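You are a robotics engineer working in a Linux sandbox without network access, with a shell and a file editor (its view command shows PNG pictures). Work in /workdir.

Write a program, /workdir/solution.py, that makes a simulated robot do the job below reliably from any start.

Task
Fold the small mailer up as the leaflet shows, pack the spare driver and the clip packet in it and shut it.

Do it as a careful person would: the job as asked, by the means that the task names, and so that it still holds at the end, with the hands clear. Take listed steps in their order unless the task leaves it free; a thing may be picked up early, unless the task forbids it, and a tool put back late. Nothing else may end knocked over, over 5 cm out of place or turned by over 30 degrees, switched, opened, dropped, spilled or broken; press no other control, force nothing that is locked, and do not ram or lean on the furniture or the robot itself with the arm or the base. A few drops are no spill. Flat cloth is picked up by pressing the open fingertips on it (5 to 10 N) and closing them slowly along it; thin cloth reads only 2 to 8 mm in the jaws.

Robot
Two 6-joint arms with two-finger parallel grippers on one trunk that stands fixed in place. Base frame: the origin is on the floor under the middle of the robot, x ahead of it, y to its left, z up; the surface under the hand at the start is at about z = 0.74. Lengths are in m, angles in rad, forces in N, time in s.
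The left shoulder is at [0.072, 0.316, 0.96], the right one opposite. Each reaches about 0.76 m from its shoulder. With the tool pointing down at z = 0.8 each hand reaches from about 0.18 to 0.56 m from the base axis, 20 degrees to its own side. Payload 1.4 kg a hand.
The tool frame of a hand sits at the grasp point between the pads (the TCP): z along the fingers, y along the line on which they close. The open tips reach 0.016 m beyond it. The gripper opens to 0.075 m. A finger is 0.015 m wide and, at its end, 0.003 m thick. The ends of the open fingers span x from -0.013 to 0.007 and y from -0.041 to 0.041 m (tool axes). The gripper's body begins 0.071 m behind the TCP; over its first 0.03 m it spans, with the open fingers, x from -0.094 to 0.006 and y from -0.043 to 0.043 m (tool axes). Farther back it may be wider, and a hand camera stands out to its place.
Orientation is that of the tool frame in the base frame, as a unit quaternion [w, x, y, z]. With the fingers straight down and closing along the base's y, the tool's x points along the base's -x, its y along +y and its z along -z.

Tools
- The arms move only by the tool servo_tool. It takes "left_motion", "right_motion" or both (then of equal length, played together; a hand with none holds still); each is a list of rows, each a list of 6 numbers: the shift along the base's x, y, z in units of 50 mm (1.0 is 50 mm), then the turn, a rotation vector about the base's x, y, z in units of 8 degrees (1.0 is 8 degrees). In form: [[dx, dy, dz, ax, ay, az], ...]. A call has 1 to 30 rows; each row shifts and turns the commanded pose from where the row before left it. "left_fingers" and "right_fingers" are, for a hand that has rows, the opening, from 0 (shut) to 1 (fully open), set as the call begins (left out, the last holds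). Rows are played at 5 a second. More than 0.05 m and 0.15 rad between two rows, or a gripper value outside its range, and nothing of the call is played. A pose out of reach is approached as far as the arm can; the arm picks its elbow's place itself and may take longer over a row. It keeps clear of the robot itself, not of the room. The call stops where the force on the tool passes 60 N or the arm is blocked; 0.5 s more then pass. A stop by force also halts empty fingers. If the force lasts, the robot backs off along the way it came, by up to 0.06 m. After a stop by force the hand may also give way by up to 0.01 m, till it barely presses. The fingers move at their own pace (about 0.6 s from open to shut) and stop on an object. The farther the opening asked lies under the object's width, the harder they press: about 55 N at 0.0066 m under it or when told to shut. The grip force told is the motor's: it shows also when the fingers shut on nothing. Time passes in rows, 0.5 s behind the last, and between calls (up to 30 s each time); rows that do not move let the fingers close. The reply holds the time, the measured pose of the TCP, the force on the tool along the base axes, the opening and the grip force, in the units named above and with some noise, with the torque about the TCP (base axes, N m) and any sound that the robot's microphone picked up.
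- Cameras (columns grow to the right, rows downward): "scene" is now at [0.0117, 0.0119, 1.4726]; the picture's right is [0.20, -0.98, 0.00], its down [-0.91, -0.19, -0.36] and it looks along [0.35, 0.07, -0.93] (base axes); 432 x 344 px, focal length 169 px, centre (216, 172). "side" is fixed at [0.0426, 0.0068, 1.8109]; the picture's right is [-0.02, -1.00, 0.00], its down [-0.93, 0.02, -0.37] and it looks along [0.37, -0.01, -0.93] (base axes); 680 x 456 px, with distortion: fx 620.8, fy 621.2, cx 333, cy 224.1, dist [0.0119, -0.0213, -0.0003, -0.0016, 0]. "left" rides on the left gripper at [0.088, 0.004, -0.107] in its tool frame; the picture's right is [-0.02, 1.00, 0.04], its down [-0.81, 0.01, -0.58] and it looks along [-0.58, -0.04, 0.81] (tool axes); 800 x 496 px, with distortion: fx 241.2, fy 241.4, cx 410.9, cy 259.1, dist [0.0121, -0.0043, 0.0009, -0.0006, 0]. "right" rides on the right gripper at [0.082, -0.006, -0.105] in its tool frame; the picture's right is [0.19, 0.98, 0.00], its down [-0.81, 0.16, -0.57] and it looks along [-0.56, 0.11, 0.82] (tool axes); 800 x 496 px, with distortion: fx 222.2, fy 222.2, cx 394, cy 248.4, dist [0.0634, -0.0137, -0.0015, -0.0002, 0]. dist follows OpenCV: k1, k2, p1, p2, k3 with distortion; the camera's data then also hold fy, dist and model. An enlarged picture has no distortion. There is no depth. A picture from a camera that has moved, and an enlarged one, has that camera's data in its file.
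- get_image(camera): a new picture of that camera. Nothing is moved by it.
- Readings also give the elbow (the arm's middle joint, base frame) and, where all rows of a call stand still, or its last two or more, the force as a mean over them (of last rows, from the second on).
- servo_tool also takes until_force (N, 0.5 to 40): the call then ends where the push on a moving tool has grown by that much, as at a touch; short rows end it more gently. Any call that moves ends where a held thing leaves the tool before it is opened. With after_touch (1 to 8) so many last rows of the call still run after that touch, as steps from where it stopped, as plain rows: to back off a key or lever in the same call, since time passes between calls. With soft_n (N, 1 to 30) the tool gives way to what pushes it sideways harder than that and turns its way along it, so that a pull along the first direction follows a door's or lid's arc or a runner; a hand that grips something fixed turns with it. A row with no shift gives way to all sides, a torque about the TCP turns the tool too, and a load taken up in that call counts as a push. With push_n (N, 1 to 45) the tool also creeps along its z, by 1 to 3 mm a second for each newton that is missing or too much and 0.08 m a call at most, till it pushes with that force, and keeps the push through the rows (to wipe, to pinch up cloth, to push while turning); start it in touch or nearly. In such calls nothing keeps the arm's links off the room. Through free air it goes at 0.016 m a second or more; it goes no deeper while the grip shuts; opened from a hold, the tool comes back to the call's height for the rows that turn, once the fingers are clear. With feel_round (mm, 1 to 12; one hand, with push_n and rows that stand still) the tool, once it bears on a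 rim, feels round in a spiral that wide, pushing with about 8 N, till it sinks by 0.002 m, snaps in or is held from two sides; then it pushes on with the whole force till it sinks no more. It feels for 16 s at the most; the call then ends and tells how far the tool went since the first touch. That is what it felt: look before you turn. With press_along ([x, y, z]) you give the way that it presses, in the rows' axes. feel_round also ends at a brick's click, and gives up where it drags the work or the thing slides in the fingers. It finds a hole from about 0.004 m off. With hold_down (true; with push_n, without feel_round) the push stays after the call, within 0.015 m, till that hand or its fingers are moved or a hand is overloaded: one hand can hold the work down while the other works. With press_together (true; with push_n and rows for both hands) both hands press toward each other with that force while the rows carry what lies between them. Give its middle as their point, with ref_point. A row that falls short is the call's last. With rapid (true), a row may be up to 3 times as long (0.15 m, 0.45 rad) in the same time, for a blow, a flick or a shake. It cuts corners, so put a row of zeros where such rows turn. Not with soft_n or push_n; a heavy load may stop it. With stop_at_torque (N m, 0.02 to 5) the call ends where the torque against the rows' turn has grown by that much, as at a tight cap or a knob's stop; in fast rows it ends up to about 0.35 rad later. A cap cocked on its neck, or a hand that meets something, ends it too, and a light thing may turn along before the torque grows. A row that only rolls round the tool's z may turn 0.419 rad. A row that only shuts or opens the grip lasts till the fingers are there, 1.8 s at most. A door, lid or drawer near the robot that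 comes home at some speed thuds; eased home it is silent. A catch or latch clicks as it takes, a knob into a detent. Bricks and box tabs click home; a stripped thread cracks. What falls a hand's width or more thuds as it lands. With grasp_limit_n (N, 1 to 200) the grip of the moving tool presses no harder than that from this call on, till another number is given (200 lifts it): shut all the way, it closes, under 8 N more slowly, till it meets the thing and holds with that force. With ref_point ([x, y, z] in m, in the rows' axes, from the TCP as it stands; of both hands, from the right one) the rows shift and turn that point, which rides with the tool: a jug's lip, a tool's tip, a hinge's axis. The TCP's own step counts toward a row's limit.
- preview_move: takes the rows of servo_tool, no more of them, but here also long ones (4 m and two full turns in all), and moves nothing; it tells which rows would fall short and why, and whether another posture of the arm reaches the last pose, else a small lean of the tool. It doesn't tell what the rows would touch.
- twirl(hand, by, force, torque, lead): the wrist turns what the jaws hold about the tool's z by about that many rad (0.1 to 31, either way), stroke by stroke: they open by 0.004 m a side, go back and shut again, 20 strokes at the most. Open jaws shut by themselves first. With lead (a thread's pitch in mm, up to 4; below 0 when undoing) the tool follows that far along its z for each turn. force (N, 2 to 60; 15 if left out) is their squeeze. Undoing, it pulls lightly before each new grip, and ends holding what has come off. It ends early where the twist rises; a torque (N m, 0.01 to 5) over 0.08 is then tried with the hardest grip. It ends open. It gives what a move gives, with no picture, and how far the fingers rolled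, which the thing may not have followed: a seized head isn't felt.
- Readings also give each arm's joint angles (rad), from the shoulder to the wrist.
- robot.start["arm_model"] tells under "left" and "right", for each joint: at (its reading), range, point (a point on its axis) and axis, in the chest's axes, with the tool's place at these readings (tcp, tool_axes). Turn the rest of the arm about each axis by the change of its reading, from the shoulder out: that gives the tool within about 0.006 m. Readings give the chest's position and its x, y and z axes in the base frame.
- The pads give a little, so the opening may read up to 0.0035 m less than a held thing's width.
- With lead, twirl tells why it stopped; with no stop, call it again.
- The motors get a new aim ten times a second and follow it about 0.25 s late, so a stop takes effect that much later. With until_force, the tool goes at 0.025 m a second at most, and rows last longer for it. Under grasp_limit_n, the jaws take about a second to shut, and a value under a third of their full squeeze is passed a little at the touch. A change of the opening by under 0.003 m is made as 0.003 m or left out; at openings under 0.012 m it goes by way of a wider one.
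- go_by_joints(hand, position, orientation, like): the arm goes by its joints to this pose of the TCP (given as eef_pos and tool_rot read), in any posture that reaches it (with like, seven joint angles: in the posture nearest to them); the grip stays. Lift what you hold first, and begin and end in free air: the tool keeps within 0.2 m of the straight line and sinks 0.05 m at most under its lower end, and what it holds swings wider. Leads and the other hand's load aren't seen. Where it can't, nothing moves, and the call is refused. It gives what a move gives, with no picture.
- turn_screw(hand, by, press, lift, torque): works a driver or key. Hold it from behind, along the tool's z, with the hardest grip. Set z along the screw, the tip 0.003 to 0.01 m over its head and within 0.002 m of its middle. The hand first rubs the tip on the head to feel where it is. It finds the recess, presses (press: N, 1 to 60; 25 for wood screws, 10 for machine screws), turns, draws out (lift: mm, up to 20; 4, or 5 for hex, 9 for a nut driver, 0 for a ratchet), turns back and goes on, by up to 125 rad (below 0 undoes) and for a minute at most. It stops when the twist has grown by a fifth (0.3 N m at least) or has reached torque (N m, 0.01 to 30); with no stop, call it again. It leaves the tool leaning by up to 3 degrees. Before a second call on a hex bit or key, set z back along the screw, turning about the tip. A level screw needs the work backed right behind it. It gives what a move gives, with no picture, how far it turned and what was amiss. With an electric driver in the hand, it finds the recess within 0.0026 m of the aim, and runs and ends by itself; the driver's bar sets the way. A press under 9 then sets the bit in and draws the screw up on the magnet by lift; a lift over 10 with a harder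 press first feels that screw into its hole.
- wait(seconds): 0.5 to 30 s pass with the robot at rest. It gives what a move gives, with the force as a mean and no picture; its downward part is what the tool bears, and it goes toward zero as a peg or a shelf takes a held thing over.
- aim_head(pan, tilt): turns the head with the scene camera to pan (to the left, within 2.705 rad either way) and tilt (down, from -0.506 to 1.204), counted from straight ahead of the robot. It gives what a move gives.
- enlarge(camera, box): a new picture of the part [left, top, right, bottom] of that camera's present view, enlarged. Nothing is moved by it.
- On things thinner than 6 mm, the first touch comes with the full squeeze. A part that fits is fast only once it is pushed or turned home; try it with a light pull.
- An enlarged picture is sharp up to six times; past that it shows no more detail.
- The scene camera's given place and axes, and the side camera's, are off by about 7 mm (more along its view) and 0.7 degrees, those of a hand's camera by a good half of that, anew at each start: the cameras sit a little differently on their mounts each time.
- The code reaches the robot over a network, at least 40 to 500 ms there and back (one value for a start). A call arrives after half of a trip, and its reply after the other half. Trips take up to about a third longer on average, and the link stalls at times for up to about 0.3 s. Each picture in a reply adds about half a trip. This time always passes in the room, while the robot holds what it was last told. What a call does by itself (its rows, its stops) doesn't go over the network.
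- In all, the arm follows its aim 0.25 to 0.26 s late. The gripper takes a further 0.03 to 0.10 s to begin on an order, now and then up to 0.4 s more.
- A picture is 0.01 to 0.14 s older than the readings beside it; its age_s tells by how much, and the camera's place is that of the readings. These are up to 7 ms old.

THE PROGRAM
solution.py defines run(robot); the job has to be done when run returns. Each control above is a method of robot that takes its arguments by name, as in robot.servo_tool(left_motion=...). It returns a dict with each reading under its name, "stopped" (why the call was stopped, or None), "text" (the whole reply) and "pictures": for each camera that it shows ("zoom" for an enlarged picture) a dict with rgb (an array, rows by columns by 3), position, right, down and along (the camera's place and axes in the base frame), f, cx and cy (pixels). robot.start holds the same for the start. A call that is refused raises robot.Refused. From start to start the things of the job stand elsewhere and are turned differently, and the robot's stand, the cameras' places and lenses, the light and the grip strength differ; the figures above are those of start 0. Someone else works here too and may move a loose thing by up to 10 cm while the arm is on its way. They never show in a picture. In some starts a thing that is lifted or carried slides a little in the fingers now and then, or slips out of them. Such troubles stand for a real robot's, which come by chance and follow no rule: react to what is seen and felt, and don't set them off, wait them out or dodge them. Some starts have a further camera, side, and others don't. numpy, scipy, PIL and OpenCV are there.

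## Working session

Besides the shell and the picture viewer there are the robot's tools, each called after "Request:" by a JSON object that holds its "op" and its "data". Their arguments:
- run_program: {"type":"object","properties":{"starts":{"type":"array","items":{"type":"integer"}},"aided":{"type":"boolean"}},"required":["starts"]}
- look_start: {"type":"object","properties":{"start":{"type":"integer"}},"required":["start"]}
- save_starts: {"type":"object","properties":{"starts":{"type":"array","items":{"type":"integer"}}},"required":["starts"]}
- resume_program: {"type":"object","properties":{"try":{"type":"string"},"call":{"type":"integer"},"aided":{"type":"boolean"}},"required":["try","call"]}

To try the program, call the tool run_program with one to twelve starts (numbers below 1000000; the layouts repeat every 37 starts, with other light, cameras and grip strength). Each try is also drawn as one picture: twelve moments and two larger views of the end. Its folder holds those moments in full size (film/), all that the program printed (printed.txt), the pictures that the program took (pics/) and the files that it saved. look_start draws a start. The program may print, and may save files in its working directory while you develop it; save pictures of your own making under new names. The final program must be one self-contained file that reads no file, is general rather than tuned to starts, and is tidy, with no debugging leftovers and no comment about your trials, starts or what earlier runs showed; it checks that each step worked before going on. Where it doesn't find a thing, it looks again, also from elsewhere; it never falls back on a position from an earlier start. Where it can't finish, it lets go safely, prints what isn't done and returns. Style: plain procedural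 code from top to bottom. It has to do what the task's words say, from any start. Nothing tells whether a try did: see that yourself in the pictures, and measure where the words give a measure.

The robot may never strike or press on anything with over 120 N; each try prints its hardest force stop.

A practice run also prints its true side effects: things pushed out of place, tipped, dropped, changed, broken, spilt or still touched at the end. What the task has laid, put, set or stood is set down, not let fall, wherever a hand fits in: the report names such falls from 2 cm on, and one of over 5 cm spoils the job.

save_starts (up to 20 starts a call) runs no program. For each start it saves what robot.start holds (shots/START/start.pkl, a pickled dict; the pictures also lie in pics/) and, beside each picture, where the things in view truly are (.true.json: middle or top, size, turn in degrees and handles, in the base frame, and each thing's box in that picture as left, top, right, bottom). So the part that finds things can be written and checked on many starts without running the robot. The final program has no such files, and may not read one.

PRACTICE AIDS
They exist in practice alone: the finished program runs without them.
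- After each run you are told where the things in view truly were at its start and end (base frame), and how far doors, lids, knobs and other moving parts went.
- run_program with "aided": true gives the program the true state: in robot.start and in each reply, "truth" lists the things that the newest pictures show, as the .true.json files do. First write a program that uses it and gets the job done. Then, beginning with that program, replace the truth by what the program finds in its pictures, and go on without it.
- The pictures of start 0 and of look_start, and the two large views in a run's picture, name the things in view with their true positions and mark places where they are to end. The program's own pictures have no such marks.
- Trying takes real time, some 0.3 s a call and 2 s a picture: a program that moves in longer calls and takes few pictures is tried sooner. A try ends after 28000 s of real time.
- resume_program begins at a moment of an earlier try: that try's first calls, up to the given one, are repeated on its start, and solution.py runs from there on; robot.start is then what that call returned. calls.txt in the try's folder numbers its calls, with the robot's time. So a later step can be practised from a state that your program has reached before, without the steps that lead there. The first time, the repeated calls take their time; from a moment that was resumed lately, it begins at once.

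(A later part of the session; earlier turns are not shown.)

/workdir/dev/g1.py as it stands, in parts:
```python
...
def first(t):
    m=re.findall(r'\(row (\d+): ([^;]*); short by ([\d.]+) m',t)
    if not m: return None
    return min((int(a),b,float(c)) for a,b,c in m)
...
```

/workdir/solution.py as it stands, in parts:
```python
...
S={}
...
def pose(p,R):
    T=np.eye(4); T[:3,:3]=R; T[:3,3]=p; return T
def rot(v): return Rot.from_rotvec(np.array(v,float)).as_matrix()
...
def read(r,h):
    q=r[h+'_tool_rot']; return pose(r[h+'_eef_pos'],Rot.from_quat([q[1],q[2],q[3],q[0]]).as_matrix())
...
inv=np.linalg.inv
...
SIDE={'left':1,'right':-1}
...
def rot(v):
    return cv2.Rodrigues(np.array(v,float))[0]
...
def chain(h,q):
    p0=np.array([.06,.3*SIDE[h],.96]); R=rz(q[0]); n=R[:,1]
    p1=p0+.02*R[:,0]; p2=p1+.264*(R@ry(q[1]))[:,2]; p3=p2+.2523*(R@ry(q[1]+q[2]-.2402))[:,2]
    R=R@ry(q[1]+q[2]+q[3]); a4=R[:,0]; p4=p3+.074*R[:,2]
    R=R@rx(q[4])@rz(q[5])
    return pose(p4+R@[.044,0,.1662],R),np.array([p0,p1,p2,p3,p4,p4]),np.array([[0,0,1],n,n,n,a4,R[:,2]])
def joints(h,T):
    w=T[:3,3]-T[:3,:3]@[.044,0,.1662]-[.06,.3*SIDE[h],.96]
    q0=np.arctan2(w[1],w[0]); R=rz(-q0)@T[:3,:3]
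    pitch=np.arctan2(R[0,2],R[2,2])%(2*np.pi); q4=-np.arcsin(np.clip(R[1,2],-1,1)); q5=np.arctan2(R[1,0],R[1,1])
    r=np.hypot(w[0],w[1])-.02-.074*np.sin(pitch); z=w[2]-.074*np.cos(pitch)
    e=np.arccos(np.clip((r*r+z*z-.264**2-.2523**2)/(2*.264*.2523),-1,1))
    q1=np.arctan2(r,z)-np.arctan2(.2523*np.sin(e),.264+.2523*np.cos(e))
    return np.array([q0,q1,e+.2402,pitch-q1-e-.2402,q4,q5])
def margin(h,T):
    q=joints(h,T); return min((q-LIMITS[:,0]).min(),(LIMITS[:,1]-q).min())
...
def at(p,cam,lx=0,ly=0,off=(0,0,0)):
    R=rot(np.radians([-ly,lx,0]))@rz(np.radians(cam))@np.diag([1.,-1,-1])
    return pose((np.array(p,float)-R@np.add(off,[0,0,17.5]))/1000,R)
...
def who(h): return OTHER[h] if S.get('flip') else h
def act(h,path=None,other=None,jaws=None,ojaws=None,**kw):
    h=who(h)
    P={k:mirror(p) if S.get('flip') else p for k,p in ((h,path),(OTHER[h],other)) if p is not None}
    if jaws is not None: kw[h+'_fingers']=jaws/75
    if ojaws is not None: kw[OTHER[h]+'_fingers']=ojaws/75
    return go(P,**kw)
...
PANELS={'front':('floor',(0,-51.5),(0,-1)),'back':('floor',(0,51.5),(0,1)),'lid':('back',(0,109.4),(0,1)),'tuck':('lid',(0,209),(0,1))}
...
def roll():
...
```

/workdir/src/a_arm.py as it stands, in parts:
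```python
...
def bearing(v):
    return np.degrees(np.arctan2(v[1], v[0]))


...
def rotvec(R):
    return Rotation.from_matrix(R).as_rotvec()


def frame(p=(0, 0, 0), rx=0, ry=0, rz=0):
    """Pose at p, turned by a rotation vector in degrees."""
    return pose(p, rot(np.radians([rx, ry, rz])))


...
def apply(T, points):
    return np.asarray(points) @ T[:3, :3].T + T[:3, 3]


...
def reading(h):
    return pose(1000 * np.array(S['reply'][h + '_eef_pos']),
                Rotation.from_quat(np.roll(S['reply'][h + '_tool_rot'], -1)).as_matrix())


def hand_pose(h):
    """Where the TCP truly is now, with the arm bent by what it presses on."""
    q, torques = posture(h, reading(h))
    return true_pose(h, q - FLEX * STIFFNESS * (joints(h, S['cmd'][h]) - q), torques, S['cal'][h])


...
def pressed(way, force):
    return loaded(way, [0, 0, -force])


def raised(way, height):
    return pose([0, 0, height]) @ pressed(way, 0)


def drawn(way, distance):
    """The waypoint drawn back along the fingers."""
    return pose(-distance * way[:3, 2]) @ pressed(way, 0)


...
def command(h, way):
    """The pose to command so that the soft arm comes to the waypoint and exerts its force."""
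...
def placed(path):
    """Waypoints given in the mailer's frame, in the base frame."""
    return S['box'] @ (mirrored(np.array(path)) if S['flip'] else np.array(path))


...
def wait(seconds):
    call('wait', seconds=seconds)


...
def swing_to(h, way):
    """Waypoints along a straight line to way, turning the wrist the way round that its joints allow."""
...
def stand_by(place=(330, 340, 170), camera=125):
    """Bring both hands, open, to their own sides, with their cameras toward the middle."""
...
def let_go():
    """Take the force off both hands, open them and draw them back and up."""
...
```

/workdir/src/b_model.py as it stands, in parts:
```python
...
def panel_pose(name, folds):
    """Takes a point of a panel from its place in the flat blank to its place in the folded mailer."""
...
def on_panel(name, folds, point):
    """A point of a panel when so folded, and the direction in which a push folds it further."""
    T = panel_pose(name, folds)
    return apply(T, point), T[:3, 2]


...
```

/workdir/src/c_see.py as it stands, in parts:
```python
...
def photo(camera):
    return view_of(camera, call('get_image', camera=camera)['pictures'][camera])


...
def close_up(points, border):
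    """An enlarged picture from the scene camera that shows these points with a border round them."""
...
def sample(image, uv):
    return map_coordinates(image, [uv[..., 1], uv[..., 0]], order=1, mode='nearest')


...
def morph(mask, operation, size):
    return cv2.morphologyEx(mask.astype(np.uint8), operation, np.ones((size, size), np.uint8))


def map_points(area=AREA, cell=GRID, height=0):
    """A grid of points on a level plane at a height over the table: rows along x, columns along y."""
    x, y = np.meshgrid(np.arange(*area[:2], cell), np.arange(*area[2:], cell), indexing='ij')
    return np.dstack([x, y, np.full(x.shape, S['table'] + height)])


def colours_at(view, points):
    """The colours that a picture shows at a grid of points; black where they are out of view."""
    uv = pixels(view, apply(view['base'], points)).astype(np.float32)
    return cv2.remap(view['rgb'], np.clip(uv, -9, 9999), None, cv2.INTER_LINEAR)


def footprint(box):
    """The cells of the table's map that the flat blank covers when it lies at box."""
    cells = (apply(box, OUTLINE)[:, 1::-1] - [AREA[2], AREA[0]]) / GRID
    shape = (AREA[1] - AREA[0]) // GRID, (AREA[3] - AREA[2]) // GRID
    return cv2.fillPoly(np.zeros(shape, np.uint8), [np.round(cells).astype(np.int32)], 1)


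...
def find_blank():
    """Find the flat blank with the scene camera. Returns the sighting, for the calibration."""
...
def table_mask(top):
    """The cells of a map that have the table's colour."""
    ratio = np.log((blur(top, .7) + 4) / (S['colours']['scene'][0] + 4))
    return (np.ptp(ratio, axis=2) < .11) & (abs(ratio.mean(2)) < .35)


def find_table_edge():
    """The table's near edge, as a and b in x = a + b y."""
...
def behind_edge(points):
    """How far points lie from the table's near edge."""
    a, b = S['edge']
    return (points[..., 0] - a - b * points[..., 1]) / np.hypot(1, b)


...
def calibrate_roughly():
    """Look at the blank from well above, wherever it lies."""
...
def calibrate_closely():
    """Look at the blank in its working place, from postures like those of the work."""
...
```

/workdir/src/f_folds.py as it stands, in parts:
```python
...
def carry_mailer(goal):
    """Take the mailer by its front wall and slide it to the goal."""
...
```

```bash
cd /workdir; cat > src/e_items.py <<'E'


# ---------------------------------------------------------------- the driver and the packet

DRIVER, PACKET = 'spare driver', 'clip packet'
SIZES = {DRIVER: (76, 36, 18), PACKET: (70, 45, 16)}  # roughly, and without the driver's blue terminals
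UPRIGHT_GRIPS = [at([0, 0, 6], camera) for camera in (0, 180)]


def working_place(yaw):
    """Where the mailer is folded: lid to one side for the first two walls, then lid away from the robot."""
    a, b = S['edge']
    return frame([np.clip(a + 75 + 60 * abs(b), 410, 458), -70 * cos(yaw), S['table']], rz=yaw)


def tints(view, points):
    """The colours at these points, as logarithms of their ratios to the table's colour."""
    return np.log((colours_at(view, points) + 4) / (S['colours'][view['camera']][0] + 4))


def spot_item(name, view, area):
    """Look for an item in a part of a picture. Notes its pose and tells whether it was found."""
    height, cell = SIZES[name][2], 1.5
    top, foot = (tints(view, map_points(area, cell, z - CARD)) for z in (height, 3))
    if name == PACKET:
        mask = np.all([morph(t[..., 1] - t[..., 2] > .8, cv2.MORPH_CLOSE, 5) for t in (top, foot)], 0)
    else:
        light = np.clip(128 + 100 * top.mean(2), 90, 255).astype(np.uint8)
        mask = morph((light - 19. > cv2.medianBlur(light, 81)) & (np.ptp(top, axis=2) < .3), cv2.MORPH_CLOSE, 7)
    found = []
    for contour in cv2.findContours(morph(mask, cv2.MORPH_OPEN, 7), cv2.RETR_EXTERNAL, cv2.CHAIN_APPROX_NONE)[0]:
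        middle, sides, yaw = cv2.minAreaRect((contour[:, 0, ::-1] * cell + [area[0], area[2]]).astype(np.float32))
        item = frame([*middle, S['table']], rz=yaw + 90 * (sides[0] < sides[1]))
        misfit = abs(np.log((np.sort(sides)[::-1] + cell) / SIZES[name][:2])).max()
        ends = tints(view, apply(item, [[(s * (max(sides) / 2 + d), 0, 7) for d in range(1, 12)] for s in (-1, 1)]))
        if misfit < .35 and (name == PACKET or np.mean(ends[..., 2] - ends[..., 0] > .3) > .15):
            found.append((misfit, item))
    if found:
        S['items'][name] = min(found, key=lambda one: one[0])[1]
    return bool(found)


def around(item):
    x, y, _ = item[:3, 3]
    return x - 160, x + 160, y - 160, y + 160


def find_item(name):
    """Look for an item where it was last seen, then all over the table, then with the hands' cameras."""
    near = S['edge'][0]
    areas = [(near - 80, near + 440, y - 260, y + 260) for y in (-390, 390, 0)]
    areas = [around(S['items'][name])] + areas if name in S['items'] else areas
    stand_by(WIDE, 180)
    for area in areas:
        corners = [(x, y, S['table']) for x, y in product(area[:2], area[2:])]
        if spot_item(name, close_up(corners, 0), area):
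            return
    for place in ((330, 340, 170), (330, 520, 220), (450, 250, 260)):
        stand_by(place)
        if any(spot_item(name, photo(h), (near - 80, near + 440, -650, 650)) for h in SIDE):
            return
    raise RuntimeError(f'the {name} was not found')


def fits(h, way):
    """Whether a hand can take a pose and rise from it, with room to spare toward the robot's body."""
    parts = apply(way, [(85, 0, -115), (-70, 40, -85), (-70, -40, -85), (-44, 0, -166)])
    room = np.hypot(np.maximum(parts[:, 0] - 150, 0), np.maximum(parts[:, 2] - 850, 0)).min()
    return room > 55 and margin(h, way) > .08 and margin(h, raised(way, 70)) > .05


def handy_grip(item):
    """The hand and the upright grip with which an item is best taken for packing, or None."""
    h = L if item[1, 3] > 0 else R
    grip = max(UPRIGHT_GRIPS, key=lambda grip: margin(h, item @ grip))
    return (h, grip) if fits(h, item @ grip) else None


def take(h, name, grip):
    """Look at an item from just above, and close the jaws on it."""
    before = S['items'][name]
    go({h: swing_to(h, raised(before @ grip, 70))}, {h: 75}, grip=200, step=40, still=2)
    seen = spot_item(name, photo(h), around(before))
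    change = inv(before) @ S['items'][name]
    if not seen or norm(change[:3, 3]) > 35 or abs(change[1, 0]) > .3:
        raise InterruptedError(f'the {name} has been moved')
    way = S['items'][name] @ frame(rz=180 * (change[0, 0] < 0)) @ grip
    go({h: raised(way, 25)}, still=1)
    go({h: way}, step=10, still=1)
    go({h: way}, {h: 0}, grip=12, still=5)
    carry(h, raised(way, 30), 12)


def carry(h, path, step=25):
    go({h: path}, step=step)
    if gap(h) < 12:
        raise InterruptedError('the jaws are empty')


def put_down(h, way):
    """Lower the held item until it bears, open just enough and draw the fingers out."""
    carry(h, [drawn(way, 15), pressed(way, 1)], 10)
    go({h: way}, {h: gap(h) + 8}, grip=200, still=3)
    go({h: drawn(way, 70)}, step=14)


def needed_room():
    """The cells of the table's map that the blank and the hands will sweep over."""
    points = map_points()
    needed = (abs(points[..., 1]) < 290) & (points[..., 0] < working_place(0)[0, 3] + 280)
    if not S['folds']['back']:
        shift = turning_place() - apply(S['box'], MIDDLE)
        needed |= np.any([footprint(pose(t * shift) @ S['box']) for t in np.linspace(0, 1, 12)], 0)
    return needed


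def distance_from(cells):
    return GRID * cv2.distanceTransform(1 - cells.astype(np.uint8), cv2.DIST_L2, 5)


def is_parked(name):
    x, y, _ = S['items'][name][:3, 3]
    room = sample(distance_from(needed_room()), np.array([[y - AREA[2], x - AREA[0]]]) / GRID)
    return room[0] > 50 and handy_grip(S['items'][name]) is not None


def parking_spots(name):
    """Poses in which an item would be out of the way and handy, the nearest first."""
    points = map_points()
    free = (distance_from(needed_room()) > 75) & (behind_edge(points) > 65) & (behind_edge(points) < 330)
    free &= distance_from(1 - morph(table_mask(colours_at(photo('scene'), points)), cv2.MORPH_CLOSE, 21)) > 60
    for other, item in S['items'].items():
        free &= (other == name) | (norm(points - item[:3, 3], axis=2) > 115)
    spots = sorted(points[::5, ::5][free[::5, ::5]], key=lambda p: norm(p - S['items'][name][:3, 3]))
    poses = (frame(p, rz=yaw) for p in spots if np.hypot(p[0] - 60, abs(p[1]) - 300) < 490 for yaw in range(0, 360, 30))
    return [T for T in poses if handy_grip(pose([12, 0, 0]) @ T) and handy_grip(pose([-12, 0, 0]) @ T)]


def park(name):
    """Move an item to where it is out of the way and handy."""
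    item, spots = S['items'][name], parking_spots(name)
    options = product((0, -18, 18), (0, -20, 20), range(-50, 51, 10), (0, -7, 7, -14, 14))
    for along, skew, lean, tilt in sorted(options, key=lambda option: np.abs(option) @ [2, 2, 1, 4]):
        for h, camera in product(SIDE, (0, 180)):
            grip = at([along, 0, 3 + 25 * sin(abs(tilt)) + 4 * sin(abs(lean))], camera + skew, lean, tilt)
            spot = next((T for T in spots if fits(h, T @ grip)), None) if fits(h, item @ grip) else None
            if spot is not None:
                take(h, name, grip)
                carry(h, swing_to(h, raised(spot @ grip, 30)))
                S['items'][name] = spot
                put_down(h, spot @ grip)
                return
    raise RuntimeError(f'the {name} is out of reach')


def pack(name):
    """Lay an item in the box: the driver along the back wall, tilted to get past the lid, the packet before it."""
    h, grip = handy_grip(S['items'][name])
    S['flip'] = h == R
    take(h, name, grip)
    width = gap(h) + 1
    if name == DRIVER:
        way = frame([0, 47 - width, CARD], rx=25) @ at([0, width / 2, 7], 180)
    else:
        way = at([0, width / 2 - 37, 20], 180, -16, 5)
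    over = drawn(way, 85)
    carry(h, swing_to(h, placed(pose([-230, -10, 0]) @ over)))
    carry(h, placed(over))
    S['items'][name] = S['box'] @ pose([0, way[1, 5], 0])
    put_down(h, placed(way))
    act(L, pose([-150, -10, 20]) @ over)


def is_packed(name):
    x, y, _ = apply(inv(S['box']), S['items'][name][:3, 3])
    return abs(x) < 66 and abs(y) < 42


# ---------------------------------------------------------------- bringing the blank to its place

def turning_place():
    return np.array([np.clip(S['edge'][0] + 130, 380, 480), 0, S['table']])


def drag(shift, turn):
    """Press a fingertip of each hand on the flat blank and move it."""
    def spot(h, t):
        return middle + t * shift + apply(frame(rz=turn * (t - .5)), [0, 80 * SIDE[h], 0])

    def way(h, t, lean):
        travel = spot(h, t + .01) - spot(h, t)
        return at(spot(h, t), 140 * SIDE[h], -.77 * lean, .64 * lean * SIDE[h], force=3 * travel / norm(travel) - [0, 0, 5])

    middle = apply(S['box'], MIDDLE)
    middle[0] += max(0, 25 - min(behind_edge(spot(h, t)) for h, t in product(SIDE, (0, 1))))
    paths = {}
    for h, lean in product(SIDE, (42, 34, 26, 10, 18)):
        path = [way(h, t, lean) for t in np.linspace(0, 1, 7)]
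        if fits(h, path[0]) and fits(h, path[-1]):
            paths[h] = path
    if not paths:
        raise RuntimeError('the flat mailer is out of reach')
    go({h: swing_to(h, raised(path[0], 50)) for h, path in paths.items()}, dict.fromkeys(paths, 0), step=40)
    go({h: [raised(path[0], 0), pressed(path[0], 5)] for h, path in paths.items()}, step=12)
    paths = {h: pose(hand_pose(h)[:3, 3] - path[0][:3, 3]) @ path for h, path in paths.items()}
    go(paths, step=12, still=1)
    ends = {h: pose(hand_pose(h)[:3, 3] - path[-1][:3, 3]) @ path[-1] for h, path in paths.items()}
    go({h: [pressed(end, 5), raised(end, 0), raised(end, 50)] for h, end in ends.items()}, step=15)


def drag_to(goal, yaw, tolerance):
    """Drag the blank's middle to the goal and turn it to yaw, if given. The fingers slip, so they overshoot."""
    gain = 1.2
    for _ in range(14):
        before = S['box']
        shift = (goal - apply(before, MIDDLE)) * [1, 1, 0]
        turn = 0 if yaw is None else bearing((inv(before) @ frame(rz=yaw))[:, 0])
        wanted = np.r_[shift, 2 * turn]
        if abs(wanted).max() < tolerance:
            return
        share = min(gain, 120 / norm(wanted))
        perform(lambda: drag(share * shift, share * turn))
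        find_blank()
        made = np.r_[apply(S['box'], MIDDLE) - apply(before, MIDDLE), 2 * bearing((inv(before) @ S['box'])[:, 0])]
        gain = (gain + 1 / np.clip(made @ wanted / (share * wanted @ wanted), .35, 1)) / 2
        tolerance += 1
    raise RuntimeError("the flat mailer doesn't follow the fingers")
E
cat > src/g_main.py <<'E'


# ---------------------------------------------------------------- the job

def perform(step):
    """Do a step, or let go if it is cut short, and bring the hands back to their sides."""
    for action in (step, stand_by, stand_by):
        try:
            action()
            if action is stand_by:
                return
        except (InterruptedError, S['robot'].Refused):
            let_go()
    raise RuntimeError("the hands can't be drawn back")


def work_through(failure, *stages):
    """Each stage is a step and a test of its result. Always do the step after the last result that shows."""
    tries = [0] * len(stages)
    while True:
        k = max([k + 1 for k, (_, done) in enumerate(stages) if done()], default=0)
        if k == len(stages):
            return
        if tries[k] == 4:
            raise RuntimeError(failure)
        S['try'] = tries[k]
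        tries[k] += 1
        perform(stages[k][0])
        look()


def folded(angle, *names):
    return lambda: all(S['folds'][name] >= angle for name in names)


def in_place():
    off = inv(working_place(-90)) @ S['box']
    return norm(off[:2, 3]) < 20 and abs(bearing(off[:, 0])) < 8


def side_started():
    return on_panel(own('inner'), S['folds'], [-208 * SIDE[who(L)], 0, 0])[0][2] > 7


def side_locked():
    outer, top, inner = (S['folds'][own(name)] for name in ('outer', 'top', 'inner'))
    return outer > 84 and top + inner > 170


def clear_table():
    for name in (DRIVER, PACKET):
        find_item(name)
    for name in (DRIVER, PACKET) * 6:
        if not is_parked(name):
            stand_by(WIDE, 180)
            perform(lambda: park(name))
            find_item(DRIVER)
            find_item(PACKET)
    if not (is_parked(DRIVER) and is_parked(PACKET)):
        raise RuntimeError('there is no room to fold the mailer')


def place_blank():
    yaw = 0 if S['box'][0, 0] > 0 else 180
    drag_to(turning_place(), None, 40)
    drag_to(turning_place(), yaw, 40)
    drag_to(apply(working_place(yaw), MIDDLE), yaw, 8)


def fold_box():
    S['flip'] = S['box'][0, 0] < 0
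    work_through("the back wall doesn't stay up", (start_tuck, folded(8, 'tuck')),
                 (start_back_wall, folded(18, 'back')), (fold_back_wall, folded(82, 'back')))
    work_through("the front wall doesn't stay up", (start_front_wall, folded(6, 'front')),
                 (fold_front_wall, folded(82, 'front')))
    work_through("the mailer can't be turned", (lambda: carry_mailer(working_place(-90)), in_place))
    for S['flip'] in (False, True):
        work_through("a side can't be lifted", (start_side, side_started))
    for S['flip'] in (False, True):
        work_through("the ears don't stay in", (fold_ears, folded(79, own('front ear'), own('back ear'))))
    for S['flip'] in (True, False):
        creased = folded(30, own('top'))
        work_through("a side wall doesn't lock", (start_side, side_started), (raise_side, folded(18, own('outer'))),
                     (crease_side, creased), (straighten_walls, lambda: creased() and folded(83, 'front', 'back')()),
                     (roll_side, side_locked))


def pack_box():
    for name in (DRIVER, PACKET):
        find_item(name)
        for _ in range(6):
            if is_packed(name):
                break
            perform(lambda: pack(name) if handy_grip(S['items'][name]) else park(name))
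            look()
            find_item(name)
        else:
            raise RuntimeError(f"the {name} can't be packed")


def shut_box():
    S['flip'] = False
    work_through("the tuck doesn't stay folded", (fold_tuck, folded(80, 'tuck')))
    work_through("the wings don't stay folded", (fold_wings, folded(88, 'left wing', 'right wing')))
    S['flip'] = False
    work_through("the lid doesn't stay shut", (shut_lid, folded(86, 'lid')))


def run(robot):
    S.update(robot=robot, reply=robot.start, clicks=0, flip=False, table=741, head=np.zeros(6), rounds=[],
             cal=dict.fromkeys(SIDE, CAL_MEAN), trims=dict.fromkeys(SIDE, 0), tips={L: [], R: []},
             colours={}, items={}, folds=dict.fromkeys(PANELS, 0), changed=[])
    S['cmd'] = {h: reading(h) for h in SIDE}
    left_to_do = 'folded, packed and shut'
    try:
        stand_by(WIDE, 180)
        call('aim_head', pan=0, tilt=1.0)
        find_blank()
        calibrate_roughly()
        stand_by(WIDE, 180)
        S['edge'] = find_table_edge()
        clear_table()
        place_blank()
        calibrate_closely()
        fold_box()
        left_to_do = 'packed and shut'
        pack_box()
        left_to_do = 'shut'
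        shut_box()
    except (RuntimeError, InterruptedError, robot.Refused) as trouble:
        let_go()
        print(f'The mailer is not {left_to_do}: {trouble}.')
E
cat > src/x_dev.py <<'E'


# ================================================================ development aids
import sys, time, pickle, base64, zlib, traceback
np.set_printoptions(precision=1, suppress=True, linewidth=250)
D = dict(n=0, A={}, shown={}, stage=0, G=None, things={}, looks=[], jaws={L: 75, R: 75})
DRY = globals().get('DRY', False)
def log(*a):
    with open('log.txt', 'a') as f: print(*a, file=f)
TN = {'front wall': 'front', 'back wall': 'back', 'lid': 'lid', 'tuck flap': 'tuck'}
for w in SIDE:
    TN.update({f'{w} {a}': f'{w} {b}' for a, b in (('front ear',) * 2, ('back ear',) * 2, ('outer wall', 'outer'), ('wall top', 'top'), ('inner wall', 'inner'), ('lid wing', 'wing'))})
def short(k): return k.replace('left ', 'L').replace('right ', 'R').replace('front ear', 'fe').replace('back ear', 'be')
def eat(r):
    if 'truth' not in r: return
    t = {x['name'].replace('small mailer ', '').replace('small ', ''): x for x in r['truth']}
    D['things'].update(t); D['A'].update({TN[k]: x['now'] for k, x in t.items() if 'now' in x})
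    if 'mailer' not in t: return
    m = t['mailer']; P = [(0, 0)]; Q = [m['centre'][:2]]; D['tilt'] = m['tilt']
    for k, v in t.items():
        if 'pivot' in v and (PANELS[TN[k]][0] == 'floor' or any(TN.get(j) == PANELS[TN[k]][0] for j in t)) and TN[k][-4:] not in ('wing', 'tuck'):
            P.append(apply(panel_pose(TN[k], D['A']), [*PANELS[TN[k]][1], 0])[:2] / 1000); Q.append(v['pivot'][:2])
    P = np.array(P) @ [1, 1j]; Q = np.array(Q) @ [1, 1j]
    z = np.sum((Q - Q.mean()) * np.conj(P - P.mean())) + .003 * np.exp(1j * np.radians(m['yaw'])); z /= abs(z); c = (Q.mean() - z * P.mean()) * 1000
    D['B'] = frame([c.real, c.imag, D.setdefault('tz', m['centre'][2] * 1000)], rz=np.degrees(np.angle(z)))
def box_error():
    E = inv(S['box']) @ (D['B'] if D['G'] is None else D['G'] @ D['B'])
    return np.r_[E[:2, 3], bearing(E[:, 0])]
def ints(v): return '(' + ' '.join('%.0f' % x for x in v) + ')'
_call = call
def call(name, **args):
    try: r = _call(name, **args)
    except S['robot'].Refused as e:
        log('! REFUSED', name, str(e)[:200]); raise
    D['n'] += 1; eat(r)
    for l in r['text'].split('\n'):
        if name not in ('enlarge', 'get_image') and not l.startswith(('left_', 'right_', 'chest', 'head', 'clock', 'taken', 'left joints allow', 'right joints allow')): log('! TEXT', D['n'], caller(), l[:140])
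    return r
def caller():
    f = sys._getframe(1)
    while f.f_code.co_name in ('call', 'play', 'go', 'act', 'act_both', 'push_flap', 'carry', 'check'): f = f.f_back
    return f'{f.f_code.co_name}+{f.f_lineno - f.f_code.co_firstlineno}'
_go = go
def go(paths, jaws=None, **k):
    D['jaws'].update(jaws or {})
    if DRY: check(paths)
    try: _go(paths, jaws, **k)
    finally:
        if 'box' in S and not DRY:
            out = []
            for h, p in paths.items():
                w = np.reshape(p, (-1, 4, 6))[-1]; Bi = inv(S['box']); at_ = apply(Bi @ hand_pose(h) @ inv(w[:, :4]), w[:3, 5])
                out.append(f"{h[0]}{ints(at_)}e{ints(at_ - apply(Bi, w[:3, 5]))}F{ints(np.array(S['reply'].get(h + '_mean force', S['reply'][h + '_force'])) @ S['box'][:3, :3])}g{gap(h):.1f}")
            if 'B' in D:
                e = box_error()
                if abs(e).max() > 1.5 or D['tilt']: out.append('box' + ints([*e, D['tilt']]))
                ch = {k: v for k, v in D['A'].items() if abs(v - D['shown'].get(k, 0)) > 1.5}; D['shown'].update(ch)
                out += [f'{short(k)}={v:.0f}' for k, v in ch.items()]
            log('.', D['n'], caller(), *out)
_perform = perform
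def perform(step):
    D['before'] = dict(S['folds']); D['step'] = step.__name__
    def wrapped():
        try: step()
        except (InterruptedError, S['robot'].Refused) as e:
            log('! CUT', D['n'], step.__name__, str(e)[:100]); raise
    log('>', D['n'], step.__name__, 'flip' * bool(S['flip']), S.get('try') or ''); _perform(wrapped)
_look = globals().get('look')
def look():
    if DRY: return
    rec = dict(n=D['n'], step=D['step'], S=pickle.loads(pickle.dumps({k: S[k] for k in ('box', 'folds', 'changed', 'colours', 'table', 'edge', 'flip')})))
    D['views'] = []; t = time.time()
    if USE_TRUTH:
        close_up(apply(S['box'], np.concatenate([apply(panel_pose(n, S['folds']), np.c_[p[3], 0 * p[3][:, 0]]) for n, p in PANELS.items()])), 40); photo(L); photo(R)
        S['box'] = D['G'] @ D['B']; S['folds'].update(D['A']); S['changed'] = []
    else: _look()
    rec['views'] = [dict(v, rgb=None) for v in D['views']]
    msg = ['=', D['n'], D['step'], 'moved' + ints(np.r_[(inv(rec['S']['box']) @ S['box'])[:2, 3], bearing((inv(rec['S']['box']) @ S['box'])[:, 0])])]
    if 'B' in D:
        rec.update(A=dict(D['A']), B=D['G'] @ D['B'], tilt=D['tilt'])
        if abs(box_error()).max() > 1 or D['tilt']: msg += ['err', box_error(), 'tilt', D['tilt']]
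    for k, v in S['folds'].items():
        tv = D['A'].get(k, v)
        if abs(v - D['before'][k]) > 3 or abs(tv - v) > 4: msg.append(f'{short(k)}={v:.0f}' + (f'/{tv:.0f}' if abs(tv - v) > 2 else ''))
    log(*msg); D['looks'].append(rec); pickle.dump(D['looks'], open('looks.pkl', 'wb'))
_view_of = view_of
def view_of(camera, picture):
    v = _view_of(camera, picture); v['sum'] = int(picture['rgb'].sum(dtype=np.int64)); D.setdefault('views', []).append(v); D['views'] = D['views'][-6:]; return v
_spot = spot_item
def spot_item(name, view, area):
    ok = _spot(name, view, area); t = D['things'].get(name)
    D.setdefault('spots', []).append(dict(name=name, view=dict(view, rgb=None), area=area, truth=t, S={k: S[k] for k in ('colours', 'table')})); pickle.dump(D['spots'], open('spots.pkl', 'wb'))
    if ok: log('- item', D['n'], name, view['camera'], ints([*S['items'][name][:2, 3], bearing(S['items'][name][:, 0])]), t and 'err' + ints([*(S['items'][name][:2, 3] - 1000 * np.array(t['centre'][:2])), (bearing(S['items'][name][:, 0]) - t['yaw'] + 90) % 180 - 90, t['tilt']]))
    return ok
_drag = drag
def drag(shift, turn):
    log('- drag from', ints([*apply(S['box'], MIDDLE)[:2], bearing(S['box'][:, 0])]), 'by', ints([*shift[:2], turn])); _drag(shift, turn)
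_calibrate = calibrate
def calibrate(sightings):
    t = time.time(); _calibrate(sightings); D['G'] = None
    log('- cal', D['n'], ''.join(s['camera'][0] for s in sightings), [len(v) for v in S['tips'].values()], '%.0fs' % (time.time() - t), *(['err', box_error(), 'z %.1f' % (S['table'] - D['tz'])] if 'B' in D else []))
    if 'B' in D and len(S['rounds']) > 1: D['G'] = S['box'] @ inv(D['B'])
def staged(f):
    def g(*a):
        D['stage'] += 1
        if D['stage'] < D.get('from', 0): return
        if D['stage'] > STOP: raise SystemExit
        if not DRY:
            st = {k: v for k, v in S.items() if k not in ('robot', 'reply', 'tips')}; st['scene'] = dict(S['scene'], rgb=S['scene']['rgb'][..., :0])
            pickle.dump((st, {k: v for k, v in D.items() if k not in ('looks', 'views', 'spots')}), open(f"stage{D['stage']}.pkl", 'wb'))
        log('# stage', D['stage'], 'call', D['n'], 't=%.0f' % S['reply']['clock']); f(*a)
    return g
work_through, pack_box = staged(work_through), staged(pack_box)
_run = run
def run(robot):
    t = time.time()
    try:
        if RESUME:
            st, d = pickle.loads(zlib.decompress(base64.b64decode(RESUME))); S.update(st, robot=robot, reply=robot.start); D.update(d); D['from'] = D['stage']; D['stage'] = 0
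            call('wait', seconds=.5)
            fold_box(); pack_box(); shut_box()
        else:
            eat(robot.start); _run(robot)
    except SystemExit: pass
    except Exception: log('! ' + traceback.format_exc()[-700:])
    log('# end', D['n'], 't=%.0f' % S['reply']['clock'], 'real %.0f' % (time.time() - t), 'cpu %.0f' % time.process_time())
E
cat > src/mk.py <<'E'
# usage: mk.py [truth] [stop=N] [resume=RUN:STAGE] | final
import sys,glob,base64,zlib,pickle
a=dict((x.split('=')+[1])[:2] for x in sys.argv[1:])
s=''.join(open(f).read() for f in sorted(glob.glob('/workdir/src/[a-g]_*.py')))
if 'final' not in a:
    res=None
    if 'resume' in a:
        r,k=a['resume'].split(':'); d=glob.glob('/workdir/runs/%03d_*'%int(r))[0]; b=open(f'{d}/stage{k}.pkl','rb').read()
        res=base64.b64encode(zlib.compress(b)).decode(); print(d,'call',pickle.loads(b)[1]['n'])
    s+=open('/workdir/src/x_dev.py').read()+f"USE_TRUTH={'truth' in a}\nSTOP={a.get('stop',99)}\nRESUME={res!r}\n"
    if 'extra' in a: s+=open(f"/workdir/src/{a['extra']}.py").read()
open('/workdir/solution.py','w').write(s); compile(s,'s','exec')
E
cat > src/t_dry.py <<'E'
# dry run of the folds: python3 t_dry.py edge_a yaw
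import sys,os; os.chdir('/tmp'); DRY=True
exec(open('/workdir/solution.py').read())
def log(*a): pass
def balls(h,T,gap,rail=38):
    q=joints(h,T); _,P,A=chain(h,q); g=gap/2
    B=[(0,s*(g+1),10,6) for s in (-1,1)]+[(-6,s*(g+3),-8,11) for s in (-1,1)]+[(x,s*(g+7),-30,12) for s in (-1,1) for x in (-5,-28)]+[(x,s*(g+10),-55,16) for s in (-1,1) for x in (-10,-35,-60)]
    B=np.array(B+[(x,y,-85,24) for x in (-15,-44,-73) for y in (-rail,0,rail)]+[(-44,0,z,32) for z in (-110,-135,-166)]+[(20,0,-110,16),(50,0,-115,16),(85,0,-115,18)])
    return np.r_[apply(T,B[:,:3]),[P[4]-35*A[4],P[4]-68*A[4],P[3],(P[3]+P[4])/2]+[P[3]+(P[2]-P[3])*t for t in (.2,.4,.6,.8,1)]],np.r_[B[:,3],35,36,40,35,[35]*4,45]
def pdist(Q,O):
    d=np.roll(O,-1,0)-O; v=Q[:,None,:2]-O; t=np.clip((v*d).sum(2)/(d*d).sum(1),0,1)
    cr=d[:,0]*v[...,1]-d[:,1]*v[...,0]; inside=(cr>=0).all(1)|(cr<=0).all(1)
    return np.hypot(norm(v-t[...,None]*d,axis=2).min(1)*~inside,Q[:,2])-1.5
FP=np.array([(x,y,17.5-t) for t in np.arange(0,72,3.) for x in (6,-t*.46,-6-.93*t) for y in (0,np.interp(t,[0,28,70],[2.5,7,24]))])
def clearance(h,W,g,A):
    Bi=inv(S['box']); C,r=balls(h,W,g,26); F=apply(Bi@W,np.r_[(FP+[0,g/2,0]),(FP+[0,g/2,0])*[1,-1,1]])
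    X=np.r_[F,apply(Bi,C[14:])]; r=np.r_[np.zeros(len(F)),r[14:]]; out=[((X[:,2]-r).min()+8,'table')]
    low=apply(S['box'],X)[X[:,2]-r<24]
    if len(low): ZONE.append((abs(low[:,1]).max(),low[:,0].max()-working_place(0)[0,3],D['step']))
    for k,p in PANELS.items():
        T=panel_pose(k,A)
        if T[2,2]<.999 or abs(T[2,3])>1: out.append(((pdist(apply(inv(T),X),p[3])-r).min(),k))
    return min(out)
def arm_gap(P):
    (A,a),(B,b)=[balls(h,P[h],D['jaws'][h]) for h in SIDE]; return (norm(A[:,None]-B,axis=2)-a[:,None]-b).min()
NOM={}; ZONE=[]
def check(paths):
    who_=caller(); W={h:np.reshape(p,(-1,4,6)) for h,p in paths.items()}; bad={}
    def note(k,v,lim):
        if v<min(lim,bad.get(k,1e9)): bad[k]=round(v)
    for i in range(max(map(len,W.values()))):
        now={h:w[min(i,len(w)-1)] for h,w in W.items()}
        for h,w in now.items():
            C=command(h,w); note('REACH '+h,100*min(margin(h,C),margin(h,w)),2); c,r=balls(h,C,D['jaws'][h])
            note('BODY '+h,(np.hypot(np.maximum(c[:,0]-150,0),np.maximum(c[:,2]-850,0))-r).min(),20); note('CMD',arm_gap({**NOM,h:C}),-5)
        for t in (.2,.4,.6,.8,1):
            P={h:pose(NOM[h][:3,3]*(1-t)+t*w[:3,3],rot(t*rotvec(w[:3,:3]@NOM[h][:3,:3].T))@NOM[h][:3,:3]) for h,w in now.items()}
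            note('ARMS',arm_gap({**NOM,**P}),0)
            for h in P:
                after=who_.startswith(('stand_by','ease_off')); d,k=clearance(h,P[h],D['jaws'][h],S['folds'] if after else D['before'])
                if after or who_.startswith(('approach','hold_down','pack','put_down','grip_lid','carry_m')): note(f'HIT {h} {k}',d,5)
        NOM.update({h:w[:,:4] for h,w in now.items()})
    if bad: print(D['step'],who_,bad)
class Fake:
    Refused=KeyError
    def __getattr__(s,n):
        def f(**k):
            r={'text':'clock','stopped':None,'clock':0}
            for h in SIDE:
                T=S['cmd'][h]; r[h+'_eef_pos']=T[:3,3]/1000; r[h+'_tool_rot']=np.roll(Rotation.from_matrix(T[:3,:3]).as_quat(),1); r[h+'_finger_gap']=max(D['jaws'][h],3)/1000
            return r
        return f
S.update(robot=Fake(),clicks=0,flip=False,table=741,cal=dict.fromkeys(SIDE,CAL_MEAN),trims=dict.fromkeys(SIDE,0),items={},folds=dict.fromkeys(PANELS,0),changed=[],edge=(float(sys.argv[1]),0))
S['box']=working_place(float(sys.argv[2])); NOM.update({h:at([330,340*s,911],125*s)[:,:4] for h,s in SIDE.items()}); S['cmd']=dict(NOM); wait(1); STOP=99
fold_box()
def take(h,name,grip):
    NOM[h]=S['cmd'][h]=raised(S['items'][name]@grip,30)[:,:4]; D['jaws'][h]=SIZES[name][1]; wait(1)
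for n,y in ((DRIVER,370),(PACKET,-370)): S['items'][n]=frame([420,y,741],rz=90); perform(lambda:pack(n))
shut_box(); print(D['n'],max(ZONE),max(ZONE,key=lambda z:z[1]))
E
python3 src/mk.py truth && python3 src/t_dry.py 300 0
```

```text
fold_front_wall approach+3 {'HIT left tuck': -3}
fold_front_wall hold_down+3 {'HIT left tuck': -9, 'HIT left lid': -1}
fold_front_wall hold_down+4 {'HIT left lid': -2}
fold_front_wall hold_down+5 {'HIT left lid': -2}
fold_front_wall ease_off+2 {'HIT left lid': -8}
fold_front_wall ease_off+3 {'HIT left lid': -8}
fold_front_wall ease_off+4 {'HIT left tuck': -17}
<lambda> carry_mailer+5 {'HIT left front': 0}
<lambda> carry_mailer+8 {'HIT left front': -1, 'HIT left left wing': -25, 'HIT left lid': -25, 'HIT left tuck': -25}
fold_ears stand_by+3 {'HIT left left inner': 2}
fold_ears stand_by+3 {'HIT right right inner': 2}
raise_side hold_down+3 {'HIT left front': 2}
raise_side hold_down+4 {'HIT left front': 2}
raise_side hold_down+5 {'HIT left front': 4}
raise_side ease_off+2 {'HIT left front': 4}
raise_side ease_off+3 {'HIT left front': 3}
straighten_walls hold_down+3 {'HIT left front': 2}
straighten_walls hold_down+4 {'HIT left front': 2}
straighten_walls hold_down+5 {'HIT left front': 4}
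straighten_walls ease_off+2 {'HIT left tuck': 3}
straighten_walls ease_off+3 {'HIT left tuck': 3, 'HIT left front': 3}
roll_side hold_down+3 {'HIT left front': 2}
roll_side hold_down+4 {'HIT left front': 2, 'HIT left tuck': 3}
roll_side hold_down+5 {'HIT left tuck': 3}
roll_side ease_off+2 {'HIT left tuck': 3}
roll_side ease_off+3 {'HIT left tuck': 3, 'HIT left front': 3}
raise_side hold_down+3 {'HIT right right top': 4, 'HIT right front': 2}
raise_side hold_down+4 {'HIT right right top': 2}
raise_side hold_down+5 {'HIT right right top': 2}
raise_side ease_off+2 {'HIT right right top': 2}
raise_side ease_off+3 {'HIT right right top': 2, 'HIT right front': 3}
roll_side hold_down+3 {'HIT right right top': 4, 'HIT right front': 2}
roll_side hold_down+4 {'HIT right right top': 2}
roll_side hold_down+5 {'HIT right right top': 2}
roll_side ease_off+2 {'HIT right right top': 2}
roll_side ease_off+3 {'HIT right right top': 2, 'HIT right front': 3}
<lambda> put_down+3 {'HIT left front': 3}
<lambda> pack+12 {'HIT right tuck': -20}
<lambda> put_down+2 {'HIT right tuck': -29}
<lambda> put_down+3 {'HIT right tuck': -29}
<lambda> put_down+4 {'HIT right tuck': -20}
<lambda> pack+15 {'HIT right tuck': -17}
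fold_tuck grip_lid+4 {'HIT right right wing': 1}
fold_tuck grip_lid+5 {'HIT right lid': -1, 'HIT right right wing': -2}
fold_tuck grip_lid+7 {'HIT right lid': -1, 'HIT right right wing': -2}
fold_wings grip_lid+4 {'HIT right right wing': 1}
fold_wings grip_lid+5 {'HIT right lid': -1, 'HIT right right wing': -2}
fold_wings grip_lid+7 {'HIT right lid': -1, 'HIT right right wing': -2}
323 (np.float64(327.0310879784515), np.float64(51.0), 'raise_side') (np.float64(278.642894186348), np.float64(122.72340970588482), 'fold_back_wall')
```

```bash
cd /workdir; cat > /tmp/s1.py <<'E'
import sys; sys.argv=['',300,0]
src=open('/workdir/src/t_dry.py').read(); exec(src[:src.index('\nfold_box()')])
A={'front':90,'back':91,'tuck':20}
for w in SIDE: A.update({w+' outer':90,w+' top':81,w+' inner':98,w+' front ear':89,w+' back ear':89})
for e in (300,400):
  S['edge']=(e,0); S['box']=working_place(-90)
  for x in (0,-20):
    for ly in (0,-5,-10):
        print(e,x,ly,[(lambda c:f'{lx}:{c[0]:.0f}{c[1][-5:]}')(clearance(L,S['box']@at([x,-14,20],180,lx,ly),53,A)) for lx in (-16,-24,-32,-40,-46)],round(margin(L,S['box']@at([x,-14,100],180,-40,ly)),2))
  print([(lambda c:f'{r}:{c[0]:.0f}{c[1][-5:]}')(min(clearance(L,S['box']@drawn(frame([0,11,1.5],rx=r)@at([0,18,7],180),d),44,A) for d in (10,40,85))) for r in (22,25,28)])
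E
python3 /tmp/s1.py
```

```text
Traceback (most recent call last):
  File "/tmp/s1.py", line 9, in <module>
    print(e,x,ly,[(lambda c:f'{lx}:{c[0]:.0f}{c[1][-5:]}')(clearance(L,S['box']@at([x,-14,20],180,lx,ly),53,A)) for lx in (-16,-24,-32,-40,-46)],round(margin(L,S['box']@at([x,-14,100],180,-40,ly)),2))
                                                           ~~~~~~~~~^^^^^^^^^^^^^^^^^^^^^^^^^^^^^^^^^^^^^^^^^^
  File "<string>", line 19, in clearance
KeyError: 'step'
```

```bash
cd /workdir; sed -i "s/^A={'front'/D['step']=''; A={'front'/" /tmp/s1.py; python3 /tmp/s1.py
```

```text
300 0 0 ['-16:-21tuck', '-24:-18tuck', '-32:-19tuck', '-40:-24tuck', '-46:-24tuck'] 0.96
300 0 -5 ['-16:-15tuck', '-24:-13tuck', '-32:-14tuck', '-40:-18tuck', '-46:-16tuck'] 1.02
300 0 -10 ['-16:-1front', '-24:-1front', '-32:-1front', '-40:-2tuck', '-46:-1front'] 1.06
300 -20 0 ['-16:-21tuck', '-24:-18tuck', '-32:-19tuck', '-40:-19tuck', '-46:-9tuck'] 0.94
300 -20 -5 ['-16:-16tuck', '-24:-14tuck', '-32:-16tuck', '-40:-13tuck', '-46:-5tuck'] 1.0
300 -20 -10 ['-16:-2tuck', '-24:-1front', '-32:-2tuck', '-40:-1front', '-46:-1front'] 1.01
['22:5back', '25:7front', '28:2front']
400 0 0 ['-16:-20tuck', '-24:-18tuck', '-32:-20tuck', '-40:-23tuck', '-46:-23tuck'] 0.94
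400 0 -5 ['-16:-17tuck', '-24:-15tuck', '-32:-17tuck', '-40:-21tuck', '-46:-18tuck'] 0.99
400 0 -10 ['-16:-3tuck', '-24:-2tuck', '-32:-3tuck', '-40:-6tuck', '-46:-3tuck'] 1.05
400 -20 0 ['-16:-20tuck', '-24:-19tuck', '-32:-19tuck', '-40:-18tuck', '-46:-8tuck'] 0.92
400 -20 -5 ['-16:-18tuck', '-24:-16tuck', '-32:-18tuck', '-40:-15tuck', '-46:-4tuck'] 0.97
400 -20 -10 ['-16:-4tuck', '-24:-3tuck', '-32:-5tuck', '-40:-2tuck', '-46:-1front'] 1.03
['22:5back', '25:7front', '28:2front']
```

```bash
cd /workdir; python3 - <<'E'
s=open('/tmp/s1.py').read(); s=s[:s.index('for e in')]
s+='''
def fw(w,g):
    F=apply(w,np.r_[(FP+[0,g/2,0]),(FP+[0,g/2,0])*[1,-1,1]]); F=F[F[:,2]<59]; return F[:,1].min()+50, 80-abs(F[:,0]).max()
for e in (300,400):
  S['edge']=(e,0); S['box']=working_place(-90)
  for x in (5,15):
    for ly in (3,0):
        print(e,x,ly,[(lambda c,w:f'{lx}:{c[0]:.0f}{c[1][-5:]} %.0f %.0f'%fw(w,53))(min(clearance(L,S['box']@drawn(at([x,-14,20],180,lx,ly),d),53,dict(A,front=0)) for d in (0,40,70)),at([x,-14,20],180,lx,ly)) for lx in (0,6,10,14,18)])
print(fw(frame([0,11,1.5],rx=25)@at([0,18,7],180),44))
'''
exec(s)
E
```

```text
300 5 3 ['0:-22tuck 1 33', '6:-11tuck 0 23', '10:-10tuck -2 14', '14:-8tuck -4 4', '18:-7tuck -7 -6']
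300 5 0 ['0:-12tuck -1 36', '6:-3tuck -3 26', '10:-2tuck -6 17', '14:-1tuck -8 7', '18:-1inner -10 -2']
300 15 3 ['0:-14tuck 1 23', '6:-11tuck 0 13', '10:-10tuck -2 4', '14:-8tuck -4 -6', '18:-4tuck -7 -16']
300 15 0 ['0:-7tuck -1 26', '6:-3tuck -3 16', '10:-2tuck -6 7', '14:-1t top -8 -3', '18:-1k ear -10 -12']
400 5 3 ['0:-24tuck 1 33', '6:-11tuck 0 23', '10:-10tuck -2 14', '14:-8tuck -4 4', '18:-7tuck -7 -6']
400 5 0 ['0:-14tuck -1 36', '6:-3tuck -3 26', '10:-2tuck -6 17', '14:-1tuck -8 7', '18:-1inner -10 -2']
400 15 3 ['0:-17tuck 1 23', '6:-11tuck 0 13', '10:-10tuck -2 4', '14:-8tuck -4 -6', '18:-4tuck -7 -16']
400 15 0 ['0:-9tuck -1 26', '6:-3tuck -3 16', '10:-2tuck -6 7', '14:-1t top -8 -3', '18:-1k ear -10 -12']
(np.float64(3.8712329368621283), np.float64(9.829999999999998))
```

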